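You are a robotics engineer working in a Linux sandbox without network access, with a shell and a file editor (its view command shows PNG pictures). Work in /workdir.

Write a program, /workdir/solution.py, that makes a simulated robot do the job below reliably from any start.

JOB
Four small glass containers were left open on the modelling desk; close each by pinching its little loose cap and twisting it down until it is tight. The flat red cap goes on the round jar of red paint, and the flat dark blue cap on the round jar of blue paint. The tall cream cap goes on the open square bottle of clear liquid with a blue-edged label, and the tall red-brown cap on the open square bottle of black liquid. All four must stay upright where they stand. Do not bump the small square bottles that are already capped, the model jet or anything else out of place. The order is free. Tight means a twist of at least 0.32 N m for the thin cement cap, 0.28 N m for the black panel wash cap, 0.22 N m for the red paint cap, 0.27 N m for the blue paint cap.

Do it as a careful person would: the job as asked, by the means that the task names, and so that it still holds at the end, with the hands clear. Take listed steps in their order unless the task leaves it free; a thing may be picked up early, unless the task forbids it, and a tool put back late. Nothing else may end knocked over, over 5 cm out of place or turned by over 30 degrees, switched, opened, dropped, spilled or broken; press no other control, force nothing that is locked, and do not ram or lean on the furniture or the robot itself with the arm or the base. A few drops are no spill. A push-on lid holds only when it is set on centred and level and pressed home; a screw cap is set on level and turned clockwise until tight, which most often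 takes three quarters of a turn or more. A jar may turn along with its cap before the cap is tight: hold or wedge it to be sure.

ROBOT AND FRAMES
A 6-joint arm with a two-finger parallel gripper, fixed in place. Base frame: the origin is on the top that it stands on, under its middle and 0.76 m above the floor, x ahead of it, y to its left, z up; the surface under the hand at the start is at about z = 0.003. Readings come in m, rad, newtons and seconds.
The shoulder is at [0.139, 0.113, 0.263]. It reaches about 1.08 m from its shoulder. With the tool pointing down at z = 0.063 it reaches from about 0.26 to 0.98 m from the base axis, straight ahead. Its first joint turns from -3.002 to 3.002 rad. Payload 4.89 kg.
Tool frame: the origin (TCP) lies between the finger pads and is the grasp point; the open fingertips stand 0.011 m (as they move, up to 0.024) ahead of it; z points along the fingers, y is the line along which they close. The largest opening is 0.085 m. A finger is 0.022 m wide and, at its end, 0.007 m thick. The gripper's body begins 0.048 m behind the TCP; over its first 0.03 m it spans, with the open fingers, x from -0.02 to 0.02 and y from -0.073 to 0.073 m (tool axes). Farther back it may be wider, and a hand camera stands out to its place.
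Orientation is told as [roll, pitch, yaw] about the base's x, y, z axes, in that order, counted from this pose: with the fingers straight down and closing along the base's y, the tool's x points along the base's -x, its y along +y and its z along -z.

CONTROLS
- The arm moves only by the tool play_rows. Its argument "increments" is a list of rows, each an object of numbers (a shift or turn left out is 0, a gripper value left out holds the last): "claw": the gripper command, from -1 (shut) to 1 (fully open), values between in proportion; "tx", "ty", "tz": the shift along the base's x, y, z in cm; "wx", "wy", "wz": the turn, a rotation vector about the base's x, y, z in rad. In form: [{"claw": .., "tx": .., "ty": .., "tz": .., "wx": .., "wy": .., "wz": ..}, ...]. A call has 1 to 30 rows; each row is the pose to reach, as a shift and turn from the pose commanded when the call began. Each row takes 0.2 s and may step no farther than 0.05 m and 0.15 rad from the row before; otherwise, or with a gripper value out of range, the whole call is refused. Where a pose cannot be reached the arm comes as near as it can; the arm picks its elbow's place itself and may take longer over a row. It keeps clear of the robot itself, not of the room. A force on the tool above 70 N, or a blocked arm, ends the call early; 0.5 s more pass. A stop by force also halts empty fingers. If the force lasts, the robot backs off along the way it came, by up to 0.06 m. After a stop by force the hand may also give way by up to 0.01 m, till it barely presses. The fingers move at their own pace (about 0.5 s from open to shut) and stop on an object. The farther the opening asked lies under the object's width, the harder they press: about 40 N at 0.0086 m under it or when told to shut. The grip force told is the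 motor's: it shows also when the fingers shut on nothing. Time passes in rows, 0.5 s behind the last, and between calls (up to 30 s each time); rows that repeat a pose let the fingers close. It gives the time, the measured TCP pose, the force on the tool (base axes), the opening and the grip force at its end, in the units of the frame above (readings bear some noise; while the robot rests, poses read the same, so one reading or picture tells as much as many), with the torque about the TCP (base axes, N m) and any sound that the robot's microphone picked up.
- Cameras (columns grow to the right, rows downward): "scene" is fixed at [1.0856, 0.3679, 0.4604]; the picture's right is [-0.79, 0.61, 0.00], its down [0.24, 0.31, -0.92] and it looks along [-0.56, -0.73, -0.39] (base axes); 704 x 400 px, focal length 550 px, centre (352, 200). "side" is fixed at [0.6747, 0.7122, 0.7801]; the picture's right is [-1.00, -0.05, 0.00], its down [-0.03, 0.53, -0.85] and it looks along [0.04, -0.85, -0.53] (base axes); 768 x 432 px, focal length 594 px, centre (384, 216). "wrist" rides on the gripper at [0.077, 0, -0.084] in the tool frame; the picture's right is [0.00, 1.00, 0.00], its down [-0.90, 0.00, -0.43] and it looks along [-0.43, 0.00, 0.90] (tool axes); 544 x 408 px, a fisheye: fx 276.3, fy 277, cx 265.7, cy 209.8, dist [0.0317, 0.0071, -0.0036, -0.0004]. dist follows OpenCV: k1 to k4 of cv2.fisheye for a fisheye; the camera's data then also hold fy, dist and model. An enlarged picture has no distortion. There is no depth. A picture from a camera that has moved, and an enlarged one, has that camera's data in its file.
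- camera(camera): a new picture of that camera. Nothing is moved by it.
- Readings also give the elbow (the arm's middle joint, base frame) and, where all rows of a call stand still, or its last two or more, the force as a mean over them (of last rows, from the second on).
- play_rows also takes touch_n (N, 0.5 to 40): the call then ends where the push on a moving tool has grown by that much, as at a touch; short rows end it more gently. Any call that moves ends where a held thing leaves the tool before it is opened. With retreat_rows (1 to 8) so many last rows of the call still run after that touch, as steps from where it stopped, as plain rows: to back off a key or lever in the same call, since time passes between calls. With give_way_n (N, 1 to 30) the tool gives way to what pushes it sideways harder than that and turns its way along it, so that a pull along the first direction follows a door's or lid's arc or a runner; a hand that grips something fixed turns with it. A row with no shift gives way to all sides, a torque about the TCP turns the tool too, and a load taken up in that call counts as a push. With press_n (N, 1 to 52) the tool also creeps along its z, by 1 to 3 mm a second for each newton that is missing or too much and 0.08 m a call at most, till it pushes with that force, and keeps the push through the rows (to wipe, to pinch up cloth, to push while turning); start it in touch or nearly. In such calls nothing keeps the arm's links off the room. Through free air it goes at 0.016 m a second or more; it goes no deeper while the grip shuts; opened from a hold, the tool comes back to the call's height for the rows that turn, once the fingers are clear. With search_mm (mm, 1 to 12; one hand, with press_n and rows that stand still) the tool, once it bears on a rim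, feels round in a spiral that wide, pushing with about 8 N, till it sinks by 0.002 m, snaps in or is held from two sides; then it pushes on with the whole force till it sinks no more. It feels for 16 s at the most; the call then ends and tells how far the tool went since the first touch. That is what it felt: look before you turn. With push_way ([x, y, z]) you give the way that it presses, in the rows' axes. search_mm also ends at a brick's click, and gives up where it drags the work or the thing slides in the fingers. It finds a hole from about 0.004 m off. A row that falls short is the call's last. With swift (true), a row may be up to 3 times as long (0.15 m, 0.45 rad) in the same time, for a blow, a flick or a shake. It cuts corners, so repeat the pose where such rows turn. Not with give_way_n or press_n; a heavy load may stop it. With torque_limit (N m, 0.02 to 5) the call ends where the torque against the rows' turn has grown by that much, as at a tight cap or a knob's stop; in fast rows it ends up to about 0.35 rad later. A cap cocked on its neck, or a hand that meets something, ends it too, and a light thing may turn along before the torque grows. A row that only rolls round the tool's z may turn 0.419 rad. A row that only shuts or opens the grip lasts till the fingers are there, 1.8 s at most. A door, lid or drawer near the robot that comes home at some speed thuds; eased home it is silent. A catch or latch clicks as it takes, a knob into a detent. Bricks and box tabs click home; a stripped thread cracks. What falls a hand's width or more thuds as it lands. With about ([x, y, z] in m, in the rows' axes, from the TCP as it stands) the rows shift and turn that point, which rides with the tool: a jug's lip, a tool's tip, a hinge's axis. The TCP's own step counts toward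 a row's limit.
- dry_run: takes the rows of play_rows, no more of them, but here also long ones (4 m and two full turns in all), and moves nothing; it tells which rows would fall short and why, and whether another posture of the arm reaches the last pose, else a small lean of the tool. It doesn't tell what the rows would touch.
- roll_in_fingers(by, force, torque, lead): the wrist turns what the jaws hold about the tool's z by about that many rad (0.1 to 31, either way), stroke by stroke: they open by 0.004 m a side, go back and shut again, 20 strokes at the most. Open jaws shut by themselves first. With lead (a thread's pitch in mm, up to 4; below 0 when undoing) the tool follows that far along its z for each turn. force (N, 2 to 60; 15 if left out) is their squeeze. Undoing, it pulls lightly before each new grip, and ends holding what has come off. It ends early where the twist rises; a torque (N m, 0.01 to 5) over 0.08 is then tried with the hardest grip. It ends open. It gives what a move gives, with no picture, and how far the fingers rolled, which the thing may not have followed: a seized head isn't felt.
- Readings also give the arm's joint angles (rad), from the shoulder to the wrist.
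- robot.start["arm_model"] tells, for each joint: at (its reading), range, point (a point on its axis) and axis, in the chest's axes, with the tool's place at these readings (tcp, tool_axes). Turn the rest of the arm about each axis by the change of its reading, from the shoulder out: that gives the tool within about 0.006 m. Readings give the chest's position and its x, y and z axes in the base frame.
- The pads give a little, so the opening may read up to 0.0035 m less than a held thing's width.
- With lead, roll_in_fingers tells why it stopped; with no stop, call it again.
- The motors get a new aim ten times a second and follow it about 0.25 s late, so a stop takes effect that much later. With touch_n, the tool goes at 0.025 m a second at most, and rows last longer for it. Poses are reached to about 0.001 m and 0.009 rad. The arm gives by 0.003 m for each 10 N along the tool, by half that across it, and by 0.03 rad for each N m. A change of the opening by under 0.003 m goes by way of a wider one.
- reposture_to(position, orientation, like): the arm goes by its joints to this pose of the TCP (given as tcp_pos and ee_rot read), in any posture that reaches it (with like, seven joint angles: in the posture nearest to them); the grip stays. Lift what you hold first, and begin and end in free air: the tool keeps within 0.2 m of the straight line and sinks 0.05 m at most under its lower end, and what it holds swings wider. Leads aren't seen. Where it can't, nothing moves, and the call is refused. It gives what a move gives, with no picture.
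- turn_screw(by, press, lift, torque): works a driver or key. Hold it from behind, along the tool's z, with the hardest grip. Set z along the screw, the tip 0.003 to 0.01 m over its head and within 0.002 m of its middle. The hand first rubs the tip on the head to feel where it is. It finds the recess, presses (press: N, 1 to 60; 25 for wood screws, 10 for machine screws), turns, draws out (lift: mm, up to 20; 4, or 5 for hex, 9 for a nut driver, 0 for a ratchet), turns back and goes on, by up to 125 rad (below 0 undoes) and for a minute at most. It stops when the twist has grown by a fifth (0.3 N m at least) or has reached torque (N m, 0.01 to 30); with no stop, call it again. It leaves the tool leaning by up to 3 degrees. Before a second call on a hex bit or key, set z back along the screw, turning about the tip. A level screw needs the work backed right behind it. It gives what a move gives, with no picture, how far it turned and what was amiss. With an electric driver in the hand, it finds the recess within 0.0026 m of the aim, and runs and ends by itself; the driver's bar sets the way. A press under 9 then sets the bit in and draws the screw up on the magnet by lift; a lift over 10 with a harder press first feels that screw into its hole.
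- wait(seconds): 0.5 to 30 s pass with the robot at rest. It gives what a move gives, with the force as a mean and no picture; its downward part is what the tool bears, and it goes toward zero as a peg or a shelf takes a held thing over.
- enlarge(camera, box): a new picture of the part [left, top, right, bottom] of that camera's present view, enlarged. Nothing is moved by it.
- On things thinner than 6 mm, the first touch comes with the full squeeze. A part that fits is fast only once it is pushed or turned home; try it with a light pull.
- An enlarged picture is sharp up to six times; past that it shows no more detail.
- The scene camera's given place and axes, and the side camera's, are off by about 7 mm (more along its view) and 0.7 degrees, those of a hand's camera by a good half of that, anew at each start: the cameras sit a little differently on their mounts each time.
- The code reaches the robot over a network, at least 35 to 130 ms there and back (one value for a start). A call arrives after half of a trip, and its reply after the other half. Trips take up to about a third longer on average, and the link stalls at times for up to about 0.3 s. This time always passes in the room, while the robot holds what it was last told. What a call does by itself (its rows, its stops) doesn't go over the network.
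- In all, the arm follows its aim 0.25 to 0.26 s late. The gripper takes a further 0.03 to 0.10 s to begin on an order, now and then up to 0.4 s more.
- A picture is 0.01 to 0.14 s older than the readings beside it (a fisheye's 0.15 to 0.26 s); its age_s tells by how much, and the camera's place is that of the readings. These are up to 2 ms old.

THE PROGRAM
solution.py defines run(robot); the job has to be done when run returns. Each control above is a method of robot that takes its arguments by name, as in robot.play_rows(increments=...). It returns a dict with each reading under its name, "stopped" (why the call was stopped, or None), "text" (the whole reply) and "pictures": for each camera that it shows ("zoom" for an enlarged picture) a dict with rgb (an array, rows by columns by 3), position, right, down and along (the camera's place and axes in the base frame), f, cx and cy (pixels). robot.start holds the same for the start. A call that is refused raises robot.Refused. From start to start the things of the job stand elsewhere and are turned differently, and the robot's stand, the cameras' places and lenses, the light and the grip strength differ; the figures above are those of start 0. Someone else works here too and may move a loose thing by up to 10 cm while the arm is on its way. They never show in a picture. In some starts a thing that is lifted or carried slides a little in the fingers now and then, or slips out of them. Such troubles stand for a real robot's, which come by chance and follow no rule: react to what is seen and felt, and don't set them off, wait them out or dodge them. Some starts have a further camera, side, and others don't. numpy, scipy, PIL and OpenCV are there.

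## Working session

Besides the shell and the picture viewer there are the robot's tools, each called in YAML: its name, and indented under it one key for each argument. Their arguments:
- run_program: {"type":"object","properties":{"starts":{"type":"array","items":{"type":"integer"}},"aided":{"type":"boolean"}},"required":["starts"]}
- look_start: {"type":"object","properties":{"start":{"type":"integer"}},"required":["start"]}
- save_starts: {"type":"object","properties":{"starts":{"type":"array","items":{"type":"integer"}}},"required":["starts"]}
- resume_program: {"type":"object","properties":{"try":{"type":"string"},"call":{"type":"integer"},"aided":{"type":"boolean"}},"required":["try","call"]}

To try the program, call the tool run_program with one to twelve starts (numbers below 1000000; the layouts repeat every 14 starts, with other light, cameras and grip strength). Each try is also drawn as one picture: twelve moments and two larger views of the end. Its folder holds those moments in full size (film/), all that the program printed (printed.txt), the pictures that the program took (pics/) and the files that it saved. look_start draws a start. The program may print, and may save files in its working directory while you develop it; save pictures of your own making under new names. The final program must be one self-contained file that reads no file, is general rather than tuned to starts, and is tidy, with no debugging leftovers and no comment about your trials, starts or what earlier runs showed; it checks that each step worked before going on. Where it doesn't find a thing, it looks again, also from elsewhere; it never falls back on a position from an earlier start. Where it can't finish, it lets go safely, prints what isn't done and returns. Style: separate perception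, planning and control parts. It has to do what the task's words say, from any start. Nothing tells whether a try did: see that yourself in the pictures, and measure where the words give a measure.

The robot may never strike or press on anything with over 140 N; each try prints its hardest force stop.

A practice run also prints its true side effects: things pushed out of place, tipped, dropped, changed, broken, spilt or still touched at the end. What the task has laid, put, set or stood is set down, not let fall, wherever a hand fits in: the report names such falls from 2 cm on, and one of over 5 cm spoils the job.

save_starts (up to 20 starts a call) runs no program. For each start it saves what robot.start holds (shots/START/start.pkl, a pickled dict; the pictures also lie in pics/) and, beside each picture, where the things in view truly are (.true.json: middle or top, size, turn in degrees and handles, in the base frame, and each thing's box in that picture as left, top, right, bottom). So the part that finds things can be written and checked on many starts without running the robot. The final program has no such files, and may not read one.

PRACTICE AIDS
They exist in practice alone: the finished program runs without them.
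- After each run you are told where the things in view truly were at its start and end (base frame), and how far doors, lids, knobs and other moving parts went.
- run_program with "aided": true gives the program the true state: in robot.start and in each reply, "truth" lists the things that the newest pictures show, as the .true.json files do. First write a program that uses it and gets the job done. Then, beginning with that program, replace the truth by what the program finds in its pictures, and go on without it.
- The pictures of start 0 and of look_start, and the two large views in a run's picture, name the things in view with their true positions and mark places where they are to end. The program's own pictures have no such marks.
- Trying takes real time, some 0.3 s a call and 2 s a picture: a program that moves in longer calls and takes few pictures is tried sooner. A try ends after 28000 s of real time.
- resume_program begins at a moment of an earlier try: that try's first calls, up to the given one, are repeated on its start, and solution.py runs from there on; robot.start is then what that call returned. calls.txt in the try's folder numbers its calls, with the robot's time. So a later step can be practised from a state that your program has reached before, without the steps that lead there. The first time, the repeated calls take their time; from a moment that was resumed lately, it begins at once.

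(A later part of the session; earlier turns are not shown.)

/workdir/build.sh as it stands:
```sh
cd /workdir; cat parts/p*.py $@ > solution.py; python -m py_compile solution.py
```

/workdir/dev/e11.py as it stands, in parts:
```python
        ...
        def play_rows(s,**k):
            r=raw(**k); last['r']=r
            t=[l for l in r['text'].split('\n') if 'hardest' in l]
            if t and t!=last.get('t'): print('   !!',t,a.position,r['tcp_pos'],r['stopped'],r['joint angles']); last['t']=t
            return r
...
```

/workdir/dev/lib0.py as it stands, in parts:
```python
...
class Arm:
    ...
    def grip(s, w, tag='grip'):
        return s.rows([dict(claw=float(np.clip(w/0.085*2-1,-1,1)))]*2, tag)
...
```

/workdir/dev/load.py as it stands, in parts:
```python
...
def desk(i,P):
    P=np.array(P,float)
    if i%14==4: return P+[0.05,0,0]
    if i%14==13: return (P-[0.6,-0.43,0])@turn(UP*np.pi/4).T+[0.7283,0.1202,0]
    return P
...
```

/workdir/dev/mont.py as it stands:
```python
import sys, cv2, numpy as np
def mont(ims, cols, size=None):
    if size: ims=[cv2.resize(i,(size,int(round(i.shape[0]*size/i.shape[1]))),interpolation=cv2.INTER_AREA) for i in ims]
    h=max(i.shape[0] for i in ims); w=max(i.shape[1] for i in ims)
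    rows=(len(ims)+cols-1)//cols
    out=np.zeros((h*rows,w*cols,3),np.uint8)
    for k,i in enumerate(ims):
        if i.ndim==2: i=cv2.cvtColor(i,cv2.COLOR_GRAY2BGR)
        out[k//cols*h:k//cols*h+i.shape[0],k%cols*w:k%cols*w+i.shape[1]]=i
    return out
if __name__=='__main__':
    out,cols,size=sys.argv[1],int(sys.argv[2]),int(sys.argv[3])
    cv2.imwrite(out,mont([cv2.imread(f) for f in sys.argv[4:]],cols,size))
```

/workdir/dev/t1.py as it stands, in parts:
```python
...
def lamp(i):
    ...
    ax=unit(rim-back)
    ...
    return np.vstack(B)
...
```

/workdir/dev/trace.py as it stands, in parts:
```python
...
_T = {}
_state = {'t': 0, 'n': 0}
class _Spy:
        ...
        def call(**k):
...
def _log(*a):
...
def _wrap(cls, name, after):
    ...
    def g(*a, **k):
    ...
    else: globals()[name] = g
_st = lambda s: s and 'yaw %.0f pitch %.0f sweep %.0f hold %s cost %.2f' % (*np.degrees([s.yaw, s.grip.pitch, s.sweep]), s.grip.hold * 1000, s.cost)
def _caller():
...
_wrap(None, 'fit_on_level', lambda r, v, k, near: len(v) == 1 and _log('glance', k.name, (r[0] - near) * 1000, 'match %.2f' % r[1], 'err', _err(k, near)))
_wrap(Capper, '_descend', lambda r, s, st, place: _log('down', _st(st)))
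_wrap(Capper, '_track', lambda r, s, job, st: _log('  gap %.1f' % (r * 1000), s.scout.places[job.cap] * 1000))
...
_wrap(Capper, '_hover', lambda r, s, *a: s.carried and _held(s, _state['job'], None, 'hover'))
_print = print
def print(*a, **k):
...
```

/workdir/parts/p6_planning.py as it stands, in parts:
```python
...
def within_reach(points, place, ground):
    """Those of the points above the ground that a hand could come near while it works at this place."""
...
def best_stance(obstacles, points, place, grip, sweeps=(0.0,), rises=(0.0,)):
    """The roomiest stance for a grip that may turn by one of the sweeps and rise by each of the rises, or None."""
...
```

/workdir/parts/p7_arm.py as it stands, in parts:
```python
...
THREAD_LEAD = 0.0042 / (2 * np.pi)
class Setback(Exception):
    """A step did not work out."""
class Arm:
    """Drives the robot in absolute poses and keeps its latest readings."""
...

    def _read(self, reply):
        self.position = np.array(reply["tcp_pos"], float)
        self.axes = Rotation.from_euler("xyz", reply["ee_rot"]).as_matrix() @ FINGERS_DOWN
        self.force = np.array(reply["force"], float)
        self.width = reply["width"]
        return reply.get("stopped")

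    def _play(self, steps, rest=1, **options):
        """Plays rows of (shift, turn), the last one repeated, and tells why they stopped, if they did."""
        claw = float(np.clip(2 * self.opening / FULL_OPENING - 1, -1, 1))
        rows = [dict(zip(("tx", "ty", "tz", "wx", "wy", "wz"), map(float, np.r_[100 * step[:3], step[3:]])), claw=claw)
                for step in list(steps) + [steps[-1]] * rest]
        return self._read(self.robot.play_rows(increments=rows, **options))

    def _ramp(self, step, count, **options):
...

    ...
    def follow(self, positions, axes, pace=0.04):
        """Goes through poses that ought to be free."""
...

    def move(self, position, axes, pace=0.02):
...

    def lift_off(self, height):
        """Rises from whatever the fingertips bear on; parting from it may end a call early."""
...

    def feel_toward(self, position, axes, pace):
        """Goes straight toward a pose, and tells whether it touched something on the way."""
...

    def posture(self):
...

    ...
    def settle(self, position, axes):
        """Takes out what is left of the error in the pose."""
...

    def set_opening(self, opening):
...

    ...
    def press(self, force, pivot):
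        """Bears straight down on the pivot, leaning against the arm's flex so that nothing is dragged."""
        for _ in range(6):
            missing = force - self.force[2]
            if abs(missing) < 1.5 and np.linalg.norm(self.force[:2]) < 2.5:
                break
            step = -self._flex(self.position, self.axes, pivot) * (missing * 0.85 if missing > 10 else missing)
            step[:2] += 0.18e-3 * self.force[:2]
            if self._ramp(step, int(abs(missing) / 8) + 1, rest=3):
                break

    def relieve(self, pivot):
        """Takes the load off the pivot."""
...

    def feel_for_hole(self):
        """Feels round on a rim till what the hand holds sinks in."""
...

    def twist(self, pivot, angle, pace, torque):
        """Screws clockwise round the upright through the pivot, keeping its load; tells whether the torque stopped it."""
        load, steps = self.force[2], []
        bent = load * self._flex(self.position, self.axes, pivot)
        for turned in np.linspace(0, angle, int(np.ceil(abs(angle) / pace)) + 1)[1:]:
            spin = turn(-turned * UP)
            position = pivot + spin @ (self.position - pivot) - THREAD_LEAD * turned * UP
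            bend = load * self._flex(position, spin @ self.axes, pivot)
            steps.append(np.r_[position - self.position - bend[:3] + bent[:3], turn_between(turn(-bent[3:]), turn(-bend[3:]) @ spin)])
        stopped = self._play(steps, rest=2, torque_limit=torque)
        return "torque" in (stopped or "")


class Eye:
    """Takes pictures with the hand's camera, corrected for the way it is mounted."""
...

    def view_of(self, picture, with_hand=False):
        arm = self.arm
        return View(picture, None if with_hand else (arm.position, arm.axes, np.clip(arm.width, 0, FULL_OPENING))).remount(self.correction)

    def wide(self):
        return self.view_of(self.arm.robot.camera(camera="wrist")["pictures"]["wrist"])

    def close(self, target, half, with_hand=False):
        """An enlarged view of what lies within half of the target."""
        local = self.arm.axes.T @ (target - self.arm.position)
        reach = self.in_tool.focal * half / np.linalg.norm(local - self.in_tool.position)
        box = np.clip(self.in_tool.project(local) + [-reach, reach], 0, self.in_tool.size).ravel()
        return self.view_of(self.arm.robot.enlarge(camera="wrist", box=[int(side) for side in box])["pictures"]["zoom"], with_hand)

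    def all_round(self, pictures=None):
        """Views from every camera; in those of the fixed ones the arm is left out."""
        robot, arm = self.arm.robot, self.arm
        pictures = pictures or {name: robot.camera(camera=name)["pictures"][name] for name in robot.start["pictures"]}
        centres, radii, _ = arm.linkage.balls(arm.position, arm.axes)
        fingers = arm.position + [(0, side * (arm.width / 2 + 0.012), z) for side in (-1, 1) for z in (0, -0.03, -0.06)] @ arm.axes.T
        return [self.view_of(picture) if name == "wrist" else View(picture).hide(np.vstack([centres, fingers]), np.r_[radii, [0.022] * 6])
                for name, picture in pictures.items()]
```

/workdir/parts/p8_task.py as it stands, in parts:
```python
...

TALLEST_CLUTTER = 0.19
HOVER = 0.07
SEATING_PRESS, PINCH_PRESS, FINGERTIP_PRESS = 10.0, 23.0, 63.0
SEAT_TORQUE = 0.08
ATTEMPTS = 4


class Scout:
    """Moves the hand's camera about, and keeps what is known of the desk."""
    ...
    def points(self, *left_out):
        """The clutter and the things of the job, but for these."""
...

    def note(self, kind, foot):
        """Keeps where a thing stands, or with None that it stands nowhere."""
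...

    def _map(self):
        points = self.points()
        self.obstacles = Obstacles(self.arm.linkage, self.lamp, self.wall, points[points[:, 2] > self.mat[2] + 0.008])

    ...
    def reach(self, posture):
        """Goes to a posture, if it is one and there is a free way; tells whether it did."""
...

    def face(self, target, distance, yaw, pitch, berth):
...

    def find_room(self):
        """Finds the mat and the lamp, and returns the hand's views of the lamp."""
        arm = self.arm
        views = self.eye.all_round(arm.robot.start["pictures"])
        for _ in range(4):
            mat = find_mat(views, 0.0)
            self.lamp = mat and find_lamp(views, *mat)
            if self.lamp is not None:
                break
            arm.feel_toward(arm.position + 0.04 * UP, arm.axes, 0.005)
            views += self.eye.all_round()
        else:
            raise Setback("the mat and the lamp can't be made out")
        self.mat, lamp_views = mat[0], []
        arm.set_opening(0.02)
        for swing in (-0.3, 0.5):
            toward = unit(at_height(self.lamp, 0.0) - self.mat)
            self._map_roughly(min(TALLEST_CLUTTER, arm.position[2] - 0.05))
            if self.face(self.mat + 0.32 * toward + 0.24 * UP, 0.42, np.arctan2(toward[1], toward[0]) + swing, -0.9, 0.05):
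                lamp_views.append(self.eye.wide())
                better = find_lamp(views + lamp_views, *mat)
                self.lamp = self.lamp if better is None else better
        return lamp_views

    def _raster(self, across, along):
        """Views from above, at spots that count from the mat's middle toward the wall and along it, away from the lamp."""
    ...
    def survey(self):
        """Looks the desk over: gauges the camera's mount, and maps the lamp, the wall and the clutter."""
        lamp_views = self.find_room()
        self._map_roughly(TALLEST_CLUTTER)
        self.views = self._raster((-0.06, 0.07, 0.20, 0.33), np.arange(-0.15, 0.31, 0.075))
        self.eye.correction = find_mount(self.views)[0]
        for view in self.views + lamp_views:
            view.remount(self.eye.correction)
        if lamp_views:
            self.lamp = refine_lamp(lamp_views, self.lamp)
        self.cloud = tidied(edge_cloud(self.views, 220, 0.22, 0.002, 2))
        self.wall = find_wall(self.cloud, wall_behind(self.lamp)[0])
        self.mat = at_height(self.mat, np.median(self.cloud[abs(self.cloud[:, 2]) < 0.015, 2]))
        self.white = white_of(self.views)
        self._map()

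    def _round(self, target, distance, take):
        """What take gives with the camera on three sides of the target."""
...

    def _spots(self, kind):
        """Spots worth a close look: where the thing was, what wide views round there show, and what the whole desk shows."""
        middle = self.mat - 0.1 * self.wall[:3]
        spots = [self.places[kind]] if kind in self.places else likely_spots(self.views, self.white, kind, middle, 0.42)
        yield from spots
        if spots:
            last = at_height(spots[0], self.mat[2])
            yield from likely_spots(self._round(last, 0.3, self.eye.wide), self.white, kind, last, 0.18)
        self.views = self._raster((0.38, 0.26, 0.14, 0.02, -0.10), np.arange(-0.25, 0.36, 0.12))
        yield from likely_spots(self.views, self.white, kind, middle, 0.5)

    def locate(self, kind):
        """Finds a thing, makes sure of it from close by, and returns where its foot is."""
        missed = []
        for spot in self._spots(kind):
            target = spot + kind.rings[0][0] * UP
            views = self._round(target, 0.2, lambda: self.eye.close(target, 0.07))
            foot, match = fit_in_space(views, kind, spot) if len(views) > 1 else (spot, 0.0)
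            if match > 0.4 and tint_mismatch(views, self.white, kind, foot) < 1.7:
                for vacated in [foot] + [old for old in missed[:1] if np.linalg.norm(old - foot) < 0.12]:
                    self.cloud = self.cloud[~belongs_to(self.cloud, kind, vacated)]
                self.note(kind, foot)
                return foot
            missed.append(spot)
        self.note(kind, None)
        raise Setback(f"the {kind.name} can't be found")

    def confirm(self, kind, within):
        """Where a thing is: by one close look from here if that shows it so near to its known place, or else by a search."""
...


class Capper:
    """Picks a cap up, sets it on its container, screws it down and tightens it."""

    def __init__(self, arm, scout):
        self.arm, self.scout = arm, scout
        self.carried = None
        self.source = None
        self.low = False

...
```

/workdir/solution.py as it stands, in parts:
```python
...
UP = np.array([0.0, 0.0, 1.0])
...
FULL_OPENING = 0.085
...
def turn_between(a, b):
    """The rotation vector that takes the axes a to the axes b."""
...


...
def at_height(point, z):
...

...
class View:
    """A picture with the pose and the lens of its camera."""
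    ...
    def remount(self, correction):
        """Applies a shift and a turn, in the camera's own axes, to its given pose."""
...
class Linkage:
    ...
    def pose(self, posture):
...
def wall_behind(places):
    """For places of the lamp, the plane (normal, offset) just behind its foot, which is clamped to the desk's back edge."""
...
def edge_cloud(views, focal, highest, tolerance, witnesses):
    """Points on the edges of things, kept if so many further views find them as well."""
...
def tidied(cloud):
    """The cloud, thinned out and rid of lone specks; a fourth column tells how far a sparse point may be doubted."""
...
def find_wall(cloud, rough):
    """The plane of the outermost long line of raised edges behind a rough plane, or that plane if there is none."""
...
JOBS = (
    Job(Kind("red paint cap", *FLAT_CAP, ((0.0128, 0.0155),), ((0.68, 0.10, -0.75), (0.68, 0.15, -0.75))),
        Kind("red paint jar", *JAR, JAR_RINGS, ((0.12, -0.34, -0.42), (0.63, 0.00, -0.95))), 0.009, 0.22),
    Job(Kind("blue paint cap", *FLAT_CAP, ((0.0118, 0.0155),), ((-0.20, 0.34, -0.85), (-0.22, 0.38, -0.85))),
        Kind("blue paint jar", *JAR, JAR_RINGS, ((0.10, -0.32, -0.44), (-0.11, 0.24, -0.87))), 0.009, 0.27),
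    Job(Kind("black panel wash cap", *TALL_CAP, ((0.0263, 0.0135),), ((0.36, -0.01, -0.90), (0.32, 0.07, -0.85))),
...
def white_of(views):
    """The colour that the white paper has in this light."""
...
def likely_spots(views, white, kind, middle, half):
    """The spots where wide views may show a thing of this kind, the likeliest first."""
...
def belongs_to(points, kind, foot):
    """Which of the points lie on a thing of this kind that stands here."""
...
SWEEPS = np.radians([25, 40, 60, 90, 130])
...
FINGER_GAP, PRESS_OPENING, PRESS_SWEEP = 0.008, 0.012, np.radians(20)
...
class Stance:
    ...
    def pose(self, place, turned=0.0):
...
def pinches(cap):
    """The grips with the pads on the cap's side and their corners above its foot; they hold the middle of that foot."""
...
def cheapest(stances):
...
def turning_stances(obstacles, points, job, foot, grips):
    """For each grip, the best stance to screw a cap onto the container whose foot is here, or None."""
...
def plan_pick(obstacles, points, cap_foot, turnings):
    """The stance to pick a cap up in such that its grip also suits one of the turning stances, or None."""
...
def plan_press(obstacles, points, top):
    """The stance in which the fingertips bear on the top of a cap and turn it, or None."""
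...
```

```bash
cd /workdir && cat parts/p3_stereo.py; cat dev/load.py; cat dev/t24.py
```

```text
# ======================================================================================
# Perception of depth: the mount of the hand's camera and the shape of the clutter
# ======================================================================================


def grey(view):
    return cv2.cvtColor(view.rgb, cv2.COLOR_RGB2GRAY)


def ray_gaps(starts_a, rays_a, starts_b, rays_b):
    """By what angle two rays miss each other, and where they come closest."""
    base, normal = starts_b - starts_a, np.cross(rays_a, rays_b)
    square = np.maximum(dot(normal, normal), 1e-9)
    far_a, far_b = dot(np.cross(base, rays_b), normal) / square, dot(np.cross(base, rays_a), normal) / square
    miss = dot(base, normal) / np.sqrt(square) / np.hypot(far_a, far_b)
    return miss, starts_a + far_a[..., None] * rays_a, np.minimum(far_a, far_b)


def matched_features(views):
    """Pairs of views and of rays, in each camera's own axes, that show the same spot."""
    sift, features = cv2.SIFT_create(900, contrastThreshold=0.02), []
    for view in views:
        clear = cv2.erode(view.clear.astype(np.uint8), np.ones((9, 9)))
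        spots, marks = sift.detectAndCompute(cv2.resize(grey(view), None, fx=2, fy=2, interpolation=cv2.INTER_CUBIC),
                                             cv2.resize(clear, None, fx=2, fy=2))
        sharp = [k for k, spot in enumerate(spots) if spot.size < 24]
        pixels = (np.array([spots[k].pt for k in sharp]).reshape(-1, 2) - 0.75) / 2
        features.append((view.local_rays(pixels), marks[sharp] if sharp else None))
    pairs = []
    for a, b in itertools.combinations(range(len(views)), 2):
        (rays_a, marks_a), (rays_b, marks_b) = features[a], features[b]
        if min(len(rays_a), len(rays_b)) < 10 or not 0.04 < np.linalg.norm(views[a].position - views[b].position) < 0.4:
            continue
        found = [(best.queryIdx, best.trainIdx) for best, second in cv2.BFMatcher().knnMatch(marks_a, marks_b, k=2)
                 if best.distance < 0.72 * second.distance]
        first, other = np.array(found, int).reshape(-1, 2).T
        miss, points, far = ray_gaps(views[a].position, rays_a[first] @ views[a].axes.T,
                                     views[b].position, rays_b[other] @ views[b].axes.T)
        good = (abs(miss) < 0.06) & (far > 0.1) & (points[:, 2] > -0.08) & (points[:, 2] < 0.2)
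        pairs += [(a, b, *rays_a[i], *rays_b[j]) for i, j in zip(first[good], other[good])]
    return np.array(pairs).reshape(-1, 8)


def find_mount(views):
    """The correction to the given pose of the hand's camera that makes the rays of matched features meet."""
    pairs = matched_features(views)
    positions = np.array([view.given_position for view in views])
    axes = np.array([view.given_axes for view in views])

    def misses(correction):
        starts, turned = positions + axes @ correction[:3], axes @ turn(correction[3:])
        a, b = pairs[:, :2].T.astype(int)
        return ray_gaps(starts[a], (turned[a] @ pairs[:, 2:5, None])[..., 0],
                        starts[b], (turned[b] @ pairs[:, 5:8, None])[..., 0])[0]

    correction = np.zeros(6)
    for scale in (0.01, 0.003, 0.001):
        correction = least_squares(lambda guess: np.r_[misses(guess), 0.05 * guess], correction,
                                   loss="cauchy", f_scale=scale).x
    return correction, int((abs(misses(correction)) < 0.002).sum())


class Plumb:
    """The fine detail of a view, as a camera at the same spot would see it that points straight down."""

    WINDOW = (7, 7)

    def __init__(self, view, focal):
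        self.position, self.focal = view.position, focal
        rays = view.rays(view.pixels()[::8, ::8][view.clear[::8, ::8]])
        spots = (focal * rays[:, :2] / np.maximum(-rays[:, 2:], 0.01)).clip(-focal, focal)
        self.corner = np.floor(spots.min(0))
        across = np.stack(np.meshgrid(*map(np.arange, self.corner, spots.max(0))), -1) / focal
        rays = np.dstack([across, -np.ones(across.shape[:2])])
        pixels = view.project(view.position + rays)
        seen = view.inside(pixels) & (sample(view.clear.astype(np.float32), pixels) > 0.99)
        self.seen = cv2.erode(seen.astype(np.uint8), np.ones(self.WINDOW), borderValue=0)
        blur = 0.55 * max(view.focal[0] / focal, 1.0)
        image = np.log(sample(cv2.GaussianBlur(grey(view).astype(np.float32), (0, 0), blur), pixels) + 25)
        detail = image - cv2.GaussianBlur(image, (0, 0), 2.0)
        self.detail = self.seen * detail / np.sqrt(cv2.blur(detail * detail, self.WINDOW) + 0.004 ** 2)
        slopes = [np.int16(1000 * cv2.Sobel(image, -1, *way, scale=1 / 8)) for way in ((1, 0), (0, 1))]
        self.edges = np.nonzero(cv2.Canny(*slopes, 10, 18, L2gradient=True) * self.seen)
        self.rays = rays[self.edges]

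    def likeness(self, other, z):
        """At each edge pixel, how well the other view agrees if it lies at height z, and whether that view sees it."""
        scale = (self.position[2] - z) / (other.position[2] - z)
        shift = self.focal * (self.position - other.position)[:2] / (other.position[2] - z) + scale * self.corner - other.corner
        seen = other.seen[tuple((scale * self.edges[k] + shift[1 - k]).astype(int).clip(0, other.seen.shape[k] - 1) for k in (0, 1))]
        detail = cv2.warpAffine(other.detail, np.c_[scale * np.eye(2), shift], self.detail.shape[::-1],
                                flags=cv2.WARP_INVERSE_MAP | cv2.INTER_LINEAR)
        return cv2.blur(detail * self.detail, self.WINDOW)[self.edges].clip(0, 1) * seen, seen

    def edge_points(self, others, highest):
        """Where the edges lie in space, as far as the other views agree on it beyond doubt."""
        base = np.median([np.linalg.norm(other.position - self.position) for other in others])
        nearness = np.arange(1 / (self.position[2] + 0.015), 1 / (self.position[2] - highest), 1 / (self.focal * base))
        scores = np.zeros((len(nearness), len(self.rays)), np.float32)
        for level, z in enumerate(self.position[2] - 1 / nearness):
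            alike, seen = np.sum([self.likeness(other, z) for other in others], axis=0)
            scores[level] = alike / np.maximum(seen + 0.3, 2.3)
        best, each = scores.argmax(0).clip(1, len(nearness) - 2), np.arange(len(self.rays))
        below, peak, above = (scores[best + k, each] for k in (-1, 0, 1))
        rival = np.where(abs(np.arange(len(nearness))[:, None] - best) > 4, scores, 0).max(0)
        sure = (peak > 0.4) & (peak > rival + 0.05) & (peak > np.maximum(below, above))
        level = best[sure] + 0.5 * (above - below)[sure] / (2 * peak - above - below)[sure]
        return self.position + self.rays[sure] / np.interp(level, np.arange(len(nearness)), nearness)[:, None]


def edge_cloud(views, focal, highest, tolerance, witnesses):
    """Points on the edges of things, kept if so many further views find them as well."""
    plumbs = [Plumb(view, focal) for view in views]
    clouds = []
    for plumb in plumbs:
        others = sorted(plumbs, key=lambda other: np.linalg.norm(other.position - plumb.position))[1:6]
        clouds.append(plumb.edge_points(others, highest))
    points = np.vstack(clouds)
    votes = sum(np.isfinite(cKDTree(cloud * [1, 1, 0.5]).query(points * [1, 1, 0.5], distance_upper_bound=tolerance)[0])
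                for cloud in clouds)
    return points[votes > witnesses]


def tidied(cloud):
    """The cloud, thinned out and rid of lone specks; a fourth column tells how far a sparse point may be doubted."""
    _, first, counts = np.unique(np.floor(cloud / 0.0015), axis=0, return_index=True, return_counts=True)
    points = cloud[first]
    links = cKDTree(points).query_pairs(0.007, output_type="ndarray").T
    _, clumps = connected_components(coo_matrix((np.ones(links.shape[1]), links), shape=(len(points),) * 2), directed=False)
    solid = cKDTree(points[np.bincount(clumps, counts)[clumps] >= 40])
    points = points[np.isfinite(solid.query(points, distance_upper_bound=0.013)[0])]
    density = cKDTree(cloud * [1, 1, 0.6]).query_ball_point(points * [1, 1, 0.6], 0.003, return_length=True)
    return np.c_[points, 0.010 * np.maximum(1 - density / 16, 0)]


def find_wall(cloud, rough):
    """The plane of the outermost long line of raised edges behind a rough plane, or that plane if there is none."""
    behind = cloud[(abs(cloud[:, :3] @ rough[:3] + rough[3] + 0.045) < 0.055) & (cloud[:, 2] > 0.02), :3]
    lines = []
    for normal in turn(np.outer(np.radians(np.arange(-4, 4.1, 0.25)), UP)) @ rough[:3]:
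        cells = np.unique(np.c_[np.round(behind @ normal / 0.003), np.round(behind @ np.cross(normal, UP) / 0.01)], axis=0)
        offsets, lengths = np.unique(cells[:, 0], return_counts=True)
        if lengths.max(initial=0) >= 15:
            lines.append(((lengths ** 2).sum(), np.r_[normal, -0.003 * offsets[lengths > 0.6 * lengths.max()].min() - 0.003]))
    return max(lines, key=lambda line: line[0])[1] if lines else rough
import glob,pickle,sys,json,os
sys.path.insert(0,'/workdir/dev')
for _f in sorted(glob.glob('/workdir/parts/p*.py')): exec(compile(open(_f).read(),_f,'exec'))
from mont import mont
def start_of(i): return pickle.load(open(f'/workdir/shots/{i}/start.pkl','rb'))
def truth(i):
    T={}
    for f in glob.glob(f'/workdir/shots/{i}/pics/*.true.json'):
        for t in json.load(open(f))['things']: T[t['name']]=t
    return T
def desk(i,P):
    P=np.array(P,float)
    if i%14==4: return P+[0.05,0,0]
    if i%14==13: return (P-[0.6,-0.43,0])@turn(UP*np.pi/4).T+[0.7283,0.1202,0]
    return P
def axes_of(e): return Rotation.from_euler('xyz',e).as_matrix()@FINGERS_DOWN
def true_lamp(i): return np.r_[desk(i,[0.395,-0.19,0])[:2],np.pi/4*(i%14==13)]
def true_wall(i,y=-0.586):
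    n=heading(np.pi/2+np.pi/4*(i%14==13)); return np.r_[n,-n@desk(i,[0.5,y,0])]
_cache={}
def data(i):
    log,T=pickle.load(open(f'/workdir/data/{i}.pkl','rb'))
    V={}
    for e in log[1:]: V.setdefault(e[0],[]).append(View(e[1],(*e[2],e[3])))
    f=f'/workdir/data/mount{i}.npy'
    if os.path.exists(f):
        for vs in V.values():
            for v in vs: v.remount(np.load(f))
    return log[0][1],V,T
def grid_of(ims,cols,f,w=None):
    ims=[np.dstack([i]*3) if i.ndim==2 else i for i in ims]
    if w: ims=[cv2.resize(i,(w,int(w*ims[0].shape[0]/ims[0].shape[1])),interpolation=cv2.INTER_AREA) for i in ims]
    while len(ims)%cols: ims.append(ims[0]*0)
    cv2.imwrite(f,np.vstack([np.hstack(ims[i:i+cols]) for i in range(0,len(ims),cols)])[...,::-1])
def topmap(P,mid,half,cell,zmax=0.2,dot=1):
    n=int(2*half/cell); im=np.zeros((n,n,3),np.uint8)
    P=P[np.argsort(P[:,2])]; ij=((P[:,:2]-mid[:2]+half)/cell).astype(int); ok=((ij>=0)&(ij<n)).all(1)
    col=cv2.applyColorMap((np.clip((P[:,2]+0.005)/zmax,0,1)*255).astype(np.uint8)[:,None],cv2.COLORMAP_TURBO)[:,0,::-1]
    for a in range(dot):
        for b in range(dot): im[(ij[ok,1]+a).clip(0,n-1),(ij[ok,0]+b).clip(0,n-1)]=col[ok]
    return np.ascontiguousarray(im[::-1])
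def start_views(s,cams):
    L=Linkage(s); p=np.array(s['tcp_pos']); R=axes_of(s['ee_rot']); c,r,_=L.balls(p,R)
    fingers=p+np.array([(0,y,z) for y in(-.055,.055) for z in (0,-.03,-.06)])@R.T
    c=np.vstack([c,fingers]); r=np.r_[r,[.022]*6]
    return [View(s['pictures'][k],(p,R,0.085)) if k=='wrist' else View(s['pictures'][k]).hide(c,r) for k in cams]
import sys; sys.path.insert(0,'dev')
from load import *
import pickle
# arm room for upright / leaning press in every layout (true lamp, true wall)
for n in range(14):
    st=start_of(n); lk=Linkage(st); T=data(n)[1] if False else None
    tr=truth(n)
    ob=Obstacles(lk,true_lamp(n),true_wall(n),clutter=np.array([[5,5,5,0.]]))
    out=[]
    for j in JOBS:
        if j.container.name not in tr: out.append('?'); continue
        c=np.array(tr[j.container.name]['centre']); top=at_height(c,0.003+j.container.height-j.overlap+j.cap.height)
        r=[]
        for lean in (0,2,4):
            best=-1
            for d in np.radians(np.arange(0,360,15)):
                ax=turn(np.radians(lean)*heading(np.array(d)))@tool_axes(YAWS[::3],0.0)
                best=max(best,ob.of_arm(top-0.0245*ax[...,2],ax).max())
            r.append(int(round(best*1000)))
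        out.append('/'.join(map(str,r)))
    print(n,out)
```

```bash
cd /workdir && python - <<'E'
def sub(path, old, new):
    s=open(path).read(); assert s.count(old)==1, (path, old, s.count(old)); open(path,'w').write(s.replace(old,new))
p='parts/p7_arm.py'
sub(p,'''    def _read(self, reply):
''','''    def call(self, control, **arguments):
        try:
            return getattr(self.robot, control)(**arguments)
        except self.robot.Refused as refusal:
            raise Setback(f"{control} was refused ({refusal})") from refusal

    def _read(self, reply):
''')
sub(p,'return self._read(self.robot.play_rows(increments=rows, **options))','return self._read(self.call("play_rows", increments=rows, **options))')
sub(p,'''            if abs(missing) < 1.5 and np.linalg.norm(self.force[:2]) < 2.5:
                break
''','''            if abs(missing) < 1.5 and np.linalg.norm(self.force[:2]) < 2.5:
                return
''')
sub(p,'''            if self._ramp(step, int(abs(missing) / 8) + 1, rest=3):
                break
''','''            stopped = self._ramp(step, int(abs(missing) / 7) + 1, rest=3)
            if stopped:
                raise Setback(f"a press was cut short ({stopped})")
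        if self.force[2] < force - 6:
            raise Setback("what the hand bears on gives way")
''')
sub(p,'''        stopped = self._play(steps, rest=2, torque_limit=torque)
        return "torque" in (stopped or "")
''','''        stopped = self._play(steps, rest=2, torque_limit=torque)
        if stopped and "torque" not in stopped:
            raise Setback(f"a twist was cut short ({stopped})")
        return bool(stopped)
''')
sub(p,'''    def view_of(self, picture, with_hand=False):
        arm = self.arm
        return View(picture, None if with_hand else (arm.position, arm.axes, np.clip(arm.width, 0, FULL_OPENING))).remount(self.correction)

    def wide(self):
        return self.view_of(self.arm.robot.camera(camera="wrist")["pictures"]["wrist"])

    def close(self, target, half, with_hand=False):
''','''    def view_of(self, picture):
        arm = self.arm
        return View(picture, (arm.position, arm.axes, np.clip(arm.width, 0, FULL_OPENING))).remount(self.correction)

    def wide(self):
        return self.view_of(self.arm.call("camera", camera="wrist")["pictures"]["wrist"])

    def close(self, target, half):
''')
sub(p,'''self.view_of(self.arm.robot.enlarge(camera="wrist", box=[int(side) for side in box])["pictures"]["zoom"], with_hand)''',
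 '''self.view_of(self.arm.call("enlarge", camera="wrist", box=[int(side) for side in box])["pictures"]["zoom"])''')
sub(p,'''        robot, arm = self.arm.robot, self.arm
        pictures = pictures or {name: robot.camera(camera=name)["pictures"][name] for name in robot.start["pictures"]}
''','''        arm = self.arm
        pictures = pictures or {name: arm.call("camera", camera=name)["pictures"][name] for name in arm.robot.start["pictures"]}
''')

p='parts/p8_task.py'
s=open(p).read()
s=s[:s.index('class Capper:')]
s+='''class Hand:
    """Brings the hand down on things from above, and back up again."""

    def __init__(self, scout):
        self.arm, self.scout = scout.arm, scout
        self.low = False

    def _go_to(self, position, axes):
        if np.linalg.norm(self.arm.position - position) > 0.002 and not self.scout.reach(self.arm.linkage.posture(position, axes)):
            raise Setback("there is no free way")
        self.arm.settle(position, axes)

    def hover(self, stance, place, kind=None):
        """Goes to stand off from a place, and makes sure that the thing there has not been moved."""
        if stance is None:
            raise Setback("there is no room for the hand")
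        position, axes = stance.pose(place)
        position = position - HOVER * axes[:, 2]
        self._go_to(position, axes)
        if kind:
            before = self.scout.places[kind]
            if np.linalg.norm(self.scout.confirm(kind, 0.002) - before) > 0.002:
                raise Setback(f"the {kind.name} has been moved")
            self._go_to(position, axes)

    def descend(self, stance, place):
        self.low = True
        if self.arm.feel_toward(*stance.pose(place), 0.005):
            raise Setback("the hand met something on its way down")
        self.arm.settle(*stance.pose(place))

    def touch_down(self, stance, place):
        """Sinks till the held point rests on something, no lower than the place, and returns where it is then."""
        if not self.arm.feel_toward(*stance.pose(place), 0.0015):
            raise Setback("there was nothing to bear on")
        return self.held_point(stance)

    def held_point(self, stance):
        return self.arm.position + self.arm.axes @ stance.grip.hold

    def turned(self, stance):
        """How far the hand has turned clockwise from the start of its stance."""
        return -turn_between(stance.pose(self.arm.position)[1], self.arm.axes)[2]

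    def pinching(self, cap):
        return abs(self.arm.width - 2 * cap.radius) < 0.003

    def pinch(self, cap):
        self.arm.set_opening(0.0)
        if not self.pinching(cap):
            self.open_round(cap)
            raise Setback(f"the fingers did not close on the {cap.name}")

    def open_round(self, cap):
        self.arm.set_opening(2 * cap.radius + FINGER_GAP)

    def rise(self, straight_up=0.002):
        """Leaves the work: first straight up, and then back the way that the fingers point."""
        if self.low:
            self.arm.relieve(self.arm.position)
            self.arm.lift_off(straight_up)
            self.arm.move(self.arm.position - HOVER * self.arm.axes[:, 2], self.arm.axes)
            self.low = False


class Capper:
    """Does one job: picks the cap up, sets it on its container, screws it down and tightens it."""

    def __init__(self, hand, job):
        self.hand, self.arm, self.scout = hand, hand.arm, hand.scout
        self.job, self.cap, self.container, self.places = job, job.cap, job.container, hand.scout.places
        self.carried = None
        self.source = None

    def _is_on(self):
        """Whether the cap is over its container's neck."""
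        if not {self.cap, self.container} <= self.places.keys():
            return False
        offset = self.places[self.cap] - self.job.seat(self.places[self.container])
        return -0.005 < offset[2] < self.job.overlap - 0.002 and (self.source is not None or np.linalg.norm(offset) < 0.01)

    def _note_on(self, foot):
        """Keeps where the cap is, and that the container stands under it."""
        self.places[self.container] = at_height(foot, self.places[self.container][2])
        self.scout.note(self.cap, foot)

    def _turnings(self, grips):
        scout = self.scout
        return turning_stances(scout.obstacles, scout.points(self.cap, self.container), self.job, self.places[self.container], grips)

    def pick_stance(self):
        if {self.cap, self.container} <= self.places.keys():
            return plan_pick(self.scout.obstacles, self.scout.points(self.cap), self.places[self.cap], self._turnings(pinches(self.cap)))
        return None

    def _pick(self):
        hand, arm, foot, stance = self.hand, self.arm, self.places[self.cap], self.pick_stance()
        hand.open_round(self.cap)
        hand.hover(stance, foot, self.cap)
        hand.descend(stance, foot)
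        hand.pinch(self.cap)
        self.carried = replace(stance.grip, hold=arm.axes.T @ (foot - arm.position) * [1, 0, 1])
        self.source = stance, foot
        self.scout.note(self.cap, None)
        hand.rise(0.008 if foot[2] > self.scout.mat[2] + 0.02 else 0.002)

    def _engages(self, stance):
        """Gives the carried cap a first twist; one that stalls is turned back, since it is not over the neck."""
        hand, arm = self.hand, self.arm
        arm.press(PINCH_PRESS, hand.held_point(stance))
        stalled = arm.twist(hand.held_point(stance), min(stance.sweep, FIRST_TWIST), SLOW_TWIST, 0.75 * SEAT_TORQUE)
        if stalled:
            arm.press(SEATING_PRESS, hand.held_point(stance))
            arm.twist(hand.held_point(stance), -abs(hand.turned(stance)) - 0.05, SLOW_TWIST, 2 * SEAT_TORQUE)
        arm.relieve(hand.held_point(stance))
        return not stalled

    def _set_on(self):
        """Lowers the carried cap over the neck, starts it on the thread, and looks how it sits."""
        hand, arm, foot = self.hand, self.arm, self.places[self.container]
        stance, = self._turnings([self.carried])
        rim = foot + self.container.height * UP
        hand.hover(stance, rim, self.container)
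        if not hand.pinching(self.cap):
            raise Setback(f"the {self.cap.name} has slipped out")
        hand.descend(stance, rim + 0.008 * UP)
        touched = hand.touch_down(stance, self.job.seat(foot) - 0.004 * UP)
        arm.press(SEATING_PRESS, touched)
        if hand.held_point(stance)[2] > max(touched[2] - 0.0028, rim[2] - 0.0022):
            arm.feel_for_hole()
        if not self._engages(stance):
            arm.feel_for_hole()
            if not self._engages(stance):
                hand.rise(0.012)
                self._put_back()
                raise Setback(f"the {self.cap.name} does not go over the neck")
        hand.open_round(self.cap)
        self.carried = None
        self._note_on(at_height(hand.held_point(stance), rim[2] - 0.004))
        hand.rise()
        self.scout.locate(self.cap)
        if not self._is_on():
            raise Setback(f"the {self.cap.name} does not sit on the neck")

    def _screw_down(self):
        """Pinches the cap on the neck and twists it, stroke by stroke, till it stalls twice running."""
        hand, arm, foot = self.hand, self.arm, self.places[self.cap]
        self._note_on(foot)
        stance, seat = cheapest(self._turnings(pinches(self.cap))), self.job.seat(self.places[self.container])[2]
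        hand.open_round(self.cap)
        hand.hover(stance, foot, self.cap)
        hand.descend(stance, foot)
        stalls, turn_left = 0, (foot[2] - seat + SEAT_TOLERANCE) / THREAD_LEAD
        while True:
            hand.pinch(self.cap)
            arm.press(PINCH_PRESS, hand.held_point(stance))
            sweep, pace = (SWEEPS[0], SLOW_TWIST) if stalls else (stance.sweep, BRISK_TWIST)
            stalls = stalls + 1 if arm.twist(hand.held_point(stance), sweep, pace, SEAT_TORQUE) else 0
            turned = hand.turned(stance)
            foot = at_height(hand.held_point(stance), max(foot[2] - THREAD_LEAD * turned, seat))
            turn_left -= max(turned, 0.1)
            self._note_on(foot)
            arm.relieve(foot)
            hand.open_round(self.cap)
            if stalls > 1 or turn_left < 0:
                break
            arm.follow(*stance.pose(foot, np.linspace(turned, 0, 150)))
            arm.settle(*stance.pose(foot))
        hand.rise()
        self._note_on(self.scout.locate(self.cap))

    def _bear_and_twist(self, stance, torque):
        """Pins the container to the desk through its cap and twists; tells whether the torque was felt."""
        hand, arm = self.hand, self.arm
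        top = self.job.seat(self.places[self.container]) + self.cap.height * UP
        hand.hover(stance, top)
        hand.descend(stance, top + (self.job.overlap + 0.002) * UP)
        pivot = hand.touch_down(stance, top - 0.005 * UP)
        if pivot[2] > top[2] + SEAT_TOLERANCE:
            raise Setback(f"the {self.cap.name} is not screwed down")
        felt = False
        with suppress(Setback):
            arm.press(FINGERTIP_PRESS, pivot)
            felt = arm.twist(pivot, stance.sweep, BRISK_TWIST, torque)
        arm.relieve(pivot)
        hand.rise(0.005)
        self._note_on(self.scout.confirm(self.cap, 0.008))
        return felt

    def _tighten(self):
        """Twists till the torque is felt: once with a wide margin, or twice where the container's footing leaves little."""
        scout, job, foot = self.scout, self.job, self.places[self.cap]
        stance = plan_press(scout.obstacles, scout.points(self.cap, self.container), foot + self.cap.height * UP)
        self.arm.set_opening(0.0)
        proofs = 0
        for margin in [min(0.08, DESK_FRICTION * FINGERTIP_PRESS * self.container.radius - job.torque)] + [0.015] * 6:
            if self._bear_and_twist(stance, job.torque + margin):
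                proofs += 2 if margin > 0.05 else 1
            if np.linalg.norm(self.places[self.cap] - foot) > 0.015:
                raise Setback(f"the {self.container.name} is not where it stood")
            if proofs > 1:
                return
        raise Setback(f"the {self.container.name} turns along with its cap")

    def _get_clear(self):
        """Leaves the work after a setback; a cap that is still carried stays in the hand."""
        hand = self.hand
        if self.carried and not hand.pinching(self.cap):
            self.carried = None
            self.scout.note(self.cap, at_height(self.arm.position, self.scout.mat[2]))
        if hand.low and not self.carried and hand.pinching(self.cap):
            self.arm.relieve(self.arm.position)
            hand.open_round(self.cap)
        hand.rise(0.012 if self.carried else 0.002)

    def _lay_down(self, position, axes):
        """Sinks toward a pose till the carried cap rests on something, and lets go of it there."""
        hand, arm = self.hand, self.arm
        hand.low = True
        arm.feel_toward(position, axes, 0.003)
        hand.open_round(self.cap)
        self.scout.note(self.cap, arm.position + arm.axes @ self.carried.hold)
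        self.carried = None
        hand.rise()

    def _put_back(self):
        """Sets a cap that is still carried down where it was taken from."""
        if self.carried:
            stance, foot = self.source
            self.hand.hover(stance, foot)
            self._lay_down(*stance.pose(foot - 0.008 * UP))

    def _let_go(self):
        """Frees the hand: a cap that can't be put back is set down where it is."""
        for _ in range(3):
            with suppress(Setback):
                self._get_clear()
                self._put_back()
                return
        if self.carried:
            self._lay_down(at_height(self.arm.position, self.scout.mat[2]), self.arm.axes)

    def _look_again(self):
        if not self.carried:
            self.scout.locate(self.cap)
        if not self._is_on():
            self.scout.locate(self.container)

    def close(self):
        """Does the job, starting again after setbacks; returns None, or what stood in the way."""
        for attempt in range(ATTEMPTS):
            try:
                self._get_clear()
                if attempt % 3 == 2:
                    self._put_back()
                if attempt or not {self.cap, self.container} <= self.places.keys():
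                    self._look_again()
                if not self._is_on():
                    if not self.carried:
                        self._pick()
                    self._set_on()
                self._screw_down()
                self._tighten()
                return None
            except Setback as setback:
                trouble = str(setback)
                print(f"{self.container.name}: {trouble}")
        self._let_go()
        return trouble


def close_all(scout, cappers, troubles):
    """Finds the things of these jobs and does them, the most cramped first; notes what stood in the way of each."""
    for kind in [capper.cap for capper in cappers] + [capper.container for capper in cappers if not capper.source]:
        with suppress(Setback):
            scout.locate(kind)
    stances = {capper: capper.pick_stance() for capper in cappers}
    for capper in sorted(cappers, key=lambda capper: -stances[capper].cost if stances[capper] else 0):
        troubles[capper] = capper.close()


def run(robot):
    scout = Scout(Arm(robot))
    hand = Hand(scout)
    troubles = {Capper(hand, job): "not reached" for job in JOBS}
    try:
        scout.survey()
        close_all(scout, list(troubles), troubles)
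        if any(troubles.values()):
            scout.survey_again()
            close_all(scout, [capper for capper in troubles if troubles[capper]], troubles)
        scout.face(scout.mat, 0.37, scout.lamp[2], 0.0, 0.03)
    except Setback as setback:
        print(f"Giving up: {setback}")
    for capper, trouble in troubles.items():
        print(f"{capper.container.name}: " + (f"not done ({trouble})" if trouble else "closed and tight"))
'''
open(p,'w').write(s)
sub(p,'''SEAT_TORQUE = 0.08
ATTEMPTS = 4
''','''FIRST_TWIST, SLOW_TWIST, BRISK_TWIST = np.radians(40), 0.06, 0.13
SEAT_TORQUE, SEAT_TOLERANCE = 0.08, 0.003
DESK_FRICTION = 0.29
ATTEMPTS = 6
''')
sub(p,'''        self.cloud = tidied(edge_cloud(self.views, 220, 0.22, 0.002, 2))
        self.wall = find_wall(self.cloud, wall_behind(self.lamp)[0])
        self.mat = at_height(self.mat, np.median(self.cloud[abs(self.cloud[:, 2]) < 0.015, 2]))
        self.white = white_of(self.views)
        self._map()
''','''        self._map_clutter()

    def survey_again(self):
        self.views = self._raster(*DESK_RASTER)
        self._map_clutter()

    def _map_clutter(self):
        self.cloud = tidied(edge_cloud(self.views, 220, 0.22, 0.002, 2))
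        self.wall = find_wall(self.cloud, wall_behind(self.lamp)[0])
        self.mat = at_height(self.mat, np.median(self.cloud[abs(self.cloud[:, 2]) < 0.015, 2]))
        self.white = white_of(self.views)
        self._map()
''')
sub(p,'self.views = self._raster((-0.06, 0.07, 0.20, 0.33), np.arange(-0.15, 0.31, 0.075))','self.views = self._raster(*DESK_RASTER)')
sub(p,'self.views = self._raster((0.38, 0.26, 0.14, 0.02, -0.10), np.arange(-0.25, 0.36, 0.12))','self.views = self._raster(*WIDE_RASTER)')
sub(p,'''TALLEST_CLUTTER = 0.19
''','''TALLEST_CLUTTER = 0.19
DESK_RASTER = (-0.06, 0.07, 0.20, 0.33), np.arange(-0.15, 0.31, 0.075)
WIDE_RASTER = (0.38, 0.26, 0.14, 0.02, -0.10), np.arange(-0.25, 0.36, 0.12)
''')
sub(p,'''            last = at_height(spots[0], self.mat[2])
            yield from likely_spots(self._round(last, 0.3, self.eye.wide), self.white, kind, last, 0.18)
''','''            last, below = spots[0], at_height(spots[0], self.mat[2])
            views = self._round(below, 0.3, self.eye.wide)
            if last[2] > below[2] + 0.02:
                yield from filter(lambda spot: self._was_empty(kind, spot), likely_spots(views, self.white, kind, last, 0.15))
            yield from likely_spots(views, self.white, kind, below, 0.18)
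''')
sub(p,'''    def _spots(self, kind):
''','''    def _was_empty(self, kind, foot):
        """Whether the survey saw nothing here, so that it is not a like thing among the clutter."""
        return (belongs_to(self.cloud, kind, foot) & (self.cloud[:, 2] > foot[2] + kind.height / 2)).sum() < 20

    def _spots(self, kind):
''')
E
python - <<'E'
s=open('/workdir/dev/trace.py').read()
a=s.index("_wrap(Capper, '_descend'"); b=s.index('_print = print')
s=s[:a]+'''_wrap(Hand, 'descend', lambda r, s, st, place: _log('down', _st(st)))
_wrap(Capper, '_note_on', lambda r, s, foot: _log('  gap %.1f' % ((foot - s.job.seat(s.places[s.container]))[2] * 1000), foot * 1000))
_wrap(Hand, 'touch_down', lambda r, s, st, place: _log('  touch', r * 1000, 'above aim %.1f' % ((r - place)[2] * 1000)))
_wrap(Capper, '_engages', lambda r, s, st: _log('  engages', r))
def _true(s, tag):
    c, k = _T.get(s.cap.name), _T.get(s.container.name)
    tn = lambda t: [v for n, v in t.items() if 'turn' in n or 'yaw' in n][:1]
    if c and k: _log('TRUE', tag, s.cap.name, 'cap z', np.array(c['foot_top_z']) * 1000, tn(c), 'container', np.array(k['centre']) * 1000, tn(k))
for _n in ('_pick', '_set_on', '_screw_down', '_bear_and_twist'):
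    _wrap(Capper, _n, lambda r, s, *a, n=_n: (_state.__setitem__('capper', s), _true(s, n + ' %s %s' % (r, a[1:]))))
def _held(s, *a):
    c = _state.get('capper')
    if c and c.carried and c.cap.name in _T:
        s.arm.call('camera', camera='wrist'); t = _T[c.cap.name]
        foot = s.arm.position + s.arm.axes @ c.carried.hold
        _log('held hover', c.cap.name, 'true-est in tool axes', s.arm.axes.T @ (np.array(t['centre']) - foot - c.cap.height / 2 * UP) * 1000, 'zspan %.1f' % (np.diff(t['foot_top_z'])[0] * 1000))
_wrap(Hand, 'hover', _held)
'''+s[b:]
s=s.replace("'yaw %.0f pitch %.0f sweep %.0f hold %s cost %.2f' % (*np.degrees([s.yaw, s.grip.pitch, s.sweep])","'yaw %.0f pitch %.0f bank %.0f sweep %.0f hold %s cost %.2f' % (*np.degrees([s.yaw, s.grip.pitch, s.grip.bank, s.sweep])")
open('/workdir/dev/trace.py','w').write(s)
E
sh build.sh dev/trace.py; python -c "import solution"; python -m pyflakes solution.py 2>&1 | head
```

```text
python3.13: No module named pyflakes
```

```bash
cd /workdir && python - <<'E'
def sub(path, old, new):
    s=open(path).read(); assert s.count(old)==1, (path, old, s.count(old)); open(path,'w').write(s.replace(old,new))
p='parts/p8_task.py'
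sub(p,'''        self.source = None

    def _is_on(self):
        """Whether the cap is over its container's neck."""
        if not {self.cap, self.container} <= self.places.keys():
            return False
        offset = self.places[self.cap] - self.job.seat(self.places[self.container])
        return -0.005 < offset[2] < self.job.overlap - 0.002 and (self.source is not None or np.linalg.norm(offset) < 0.01)
''','''        self.home = None

    def _both_found(self):
        return {self.cap, self.container} <= self.places.keys()

    def _gap(self):
        """How far the cap is above its seat."""
        return (self.places[self.cap] - self.job.seat(self.places[self.container]))[2]

    def _is_up(self):
        """Whether the cap is up on its container, be it only on the rim."""
        return self._both_found() and self._gap() > -0.005

    def _is_on(self):
        """Whether the cap is over its container's neck."""
        return self._is_up() and self._gap() < self.job.overlap - 0.002
''')
sub(p,'''        if {self.cap, self.container} <= self.places.keys():
            return plan_pick(self.scout.obstacles, self.scout.points(self.cap), self.places[self.cap], self._turnings(pinches(self.cap)))
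        return None
''','''        if not self._both_found():
            return None
        return plan_pick(self.scout.obstacles, self.scout.points(self.cap), self.places[self.cap], self._turnings(pinches(self.cap)))
''')
sub(p,'''        self.source = stance, foot
        self.scout.note(self.cap, None)
        hand.rise(0.008 if foot[2] > self.scout.mat[2] + 0.02 else 0.002)
''','''        from_rim = self._is_up()
        self.home = self.home if from_rim else foot
        self.scout.note(self.cap, None)
        hand.rise(self.job.overlap if from_rim else 0.002)
''')
sub(p,'''            stance, foot = self.source
            self.hand.hover(stance, foot)
            self._lay_down(*stance.pose(foot - 0.008 * UP))
''','''            near = within_reach(self.scout.points(), self.home, self.home[2])
            stance = best_stance(self.scout.obstacles, near, self.home, self.carried)
            self.hand.hover(stance, self.home)
            self._lay_down(*stance.pose(self.home - 0.008 * UP))
''')
sub(p,'''"""Sets a cap that is still carried down where it was taken from."""''','''"""Sets a cap that is still carried down where it was taken from the desk."""''')
sub(p,'''    def _look_again(self):
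        if not self.carried:
            self.scout.locate(self.cap)
        if not self._is_on():
            self.scout.locate(self.container)
''','''    def look(self):
        """Finds the cap, unless it is in the hand, and the container, unless the cap hides it."""
        if not self.carried:
            self.scout.locate(self.cap)
        if not self._is_up():
            self.scout.locate(self.container)
''')
sub(p,'''                if attempt or not {self.cap, self.container} <= self.places.keys():
                    self._look_again()
''','''                if attempt or not self._both_found():
                    self.look()
''')
sub(p,'''def close_all(scout, cappers, troubles):
    """Finds the things of these jobs and does them, the most cramped first; notes what stood in the way of each."""
    for kind in [capper.cap for capper in cappers] + [capper.container for capper in cappers if not capper.source]:
        with suppress(Setback):
            scout.locate(kind)
''','''def close_all(troubles):
    """Does the jobs that are still open, the most cramped first, and notes what stood in the way of each."""
    cappers = [capper for capper, trouble in troubles.items() if trouble]
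    for capper in cappers:
        with suppress(Setback):
            capper.look()
''')
sub(p,'close_all(scout, list(troubles), troubles)','close_all(troubles)')
sub(p,'close_all(scout, [capper for capper in troubles if troubles[capper]], troubles)','close_all(troubles)')
sub(p,'''        self.wall = find_wall(self.cloud, wall_behind(self.lamp)[0])
''','''        for kind, foot in self.places.items():
            self._vacate(kind, foot)
        self.wall = find_wall(self.cloud, wall_behind(self.lamp)[0])
''')
sub(p,'''                for vacated in [foot] + [old for old in missed[:1] if np.linalg.norm(old - foot) < 0.12]:
                    self.cloud = self.cloud[~belongs_to(self.cloud, kind, vacated)]
''','''                for vacated in [foot] + [old for old in missed[:1] if np.linalg.norm(old - foot) < 0.12]:
                    self._vacate(kind, vacated)
''')
sub(p,'''    def _map(self):
''','''    def _vacate(self, kind, foot):
        """Takes a thing of the job out of the clutter."""
        self.cloud = self.cloud[~belongs_to(self.cloud, kind, foot)]

    def _map(self):
''')
E
sh build.sh dev/trace.py; python -c "import solution"; sed -n '/^class Scout/,/^class Hand/p' parts/p8_task.py | sed -n '85,150p'
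```

```text
        self.eye.correction = find_mount(self.views)[0]
        for view in self.views + lamp_views:
            view.remount(self.eye.correction)
        if lamp_views:
            self.lamp = refine_lamp(lamp_views, self.lamp)
        self._map_clutter()

    def survey_again(self):
        self.views = self._raster(*DESK_RASTER)
        self._map_clutter()

    def _map_clutter(self):
        self.cloud = tidied(edge_cloud(self.views, 220, 0.22, 0.002, 2))
        for kind, foot in self.places.items():
            self._vacate(kind, foot)
        self.wall = find_wall(self.cloud, wall_behind(self.lamp)[0])
        self.mat = at_height(self.mat, np.median(self.cloud[abs(self.cloud[:, 2]) < 0.015, 2]))
        self.white = white_of(self.views)
        self._map()

    def _round(self, target, distance, take):
        """What take gives with the camera on three sides of the target."""
        yaws = np.arctan2(target[1], target[0]) - 0.25 + np.array([-2.1, 0.0, 2.1]) * (1 if self.arm.posture()[5] > 0 else -1)
        return [take() for yaw in yaws if self.face(target, distance, yaw, 0.0, 0.02)]

    def _was_empty(self, kind, foot):
        """Whether the survey saw nothing here, so that it is not a like thing among the clutter."""
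        return (belongs_to(self.cloud, kind, foot) & (self.cloud[:, 2] > foot[2] + kind.height / 2)).sum() < 20

    def _spots(self, kind):
        """Spots worth a close look: where the thing was, what wide views round there show, and what the whole desk shows."""
        middle = self.mat - 0.1 * self.wall[:3]
        spots = [self.places[kind]] if kind in self.places else likely_spots(self.views, self.white, kind, middle, 0.42)
        yield from spots
        if spots:
            last, below = spots[0], at_height(spots[0], self.mat[2])
            views = self._round(below, 0.3, self.eye.wide)
            if last[2] > below[2] + 0.02:
                yield from filter(lambda spot: self._was_empty(kind, spot), likely_spots(views, self.white, kind, last, 0.15))
            yield from likely_spots(views, self.white, kind, below, 0.18)
        self.views = self._raster(*WIDE_RASTER)
        yield from likely_spots(self.views, self.white, kind, middle, 0.5)

    def locate(self, kind):
        """Finds a thing, makes sure of it from close by, and returns where its foot is."""
        missed = []
        for spot in self._spots(kind):
            target = spot + kind.rings[0][0] * UP
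            views = self._round(target, 0.2, lambda: self.eye.close(target, 0.07))
            foot, match = fit_in_space(views, kind, spot) if len(views) > 1 else (spot, 0.0)
            if match > 0.4 and tint_mismatch(views, self.white, kind, foot) < 1.7:
                for vacated in [foot] + [old for old in missed[:1] if np.linalg.norm(old - foot) < 0.12]:
                    self._vacate(kind, vacated)
                self.note(kind, foot)
                return foot
            missed.append(spot)
        self.note(kind, None)
        raise Setback(f"the {kind.name} can't be found")

    def confirm(self, kind, within):
        """Where a thing is: by one close look from here if that shows it so near to its known place, or else by a search."""
        foot = self.places[kind]
        seen, match = fit_on_level([self.eye.close(foot + kind.rings[0][0] * UP, 0.045)], kind, foot)
        return seen if match > 0.25 and np.linalg.norm(seen - foot) < within else self.locate(kind)
```

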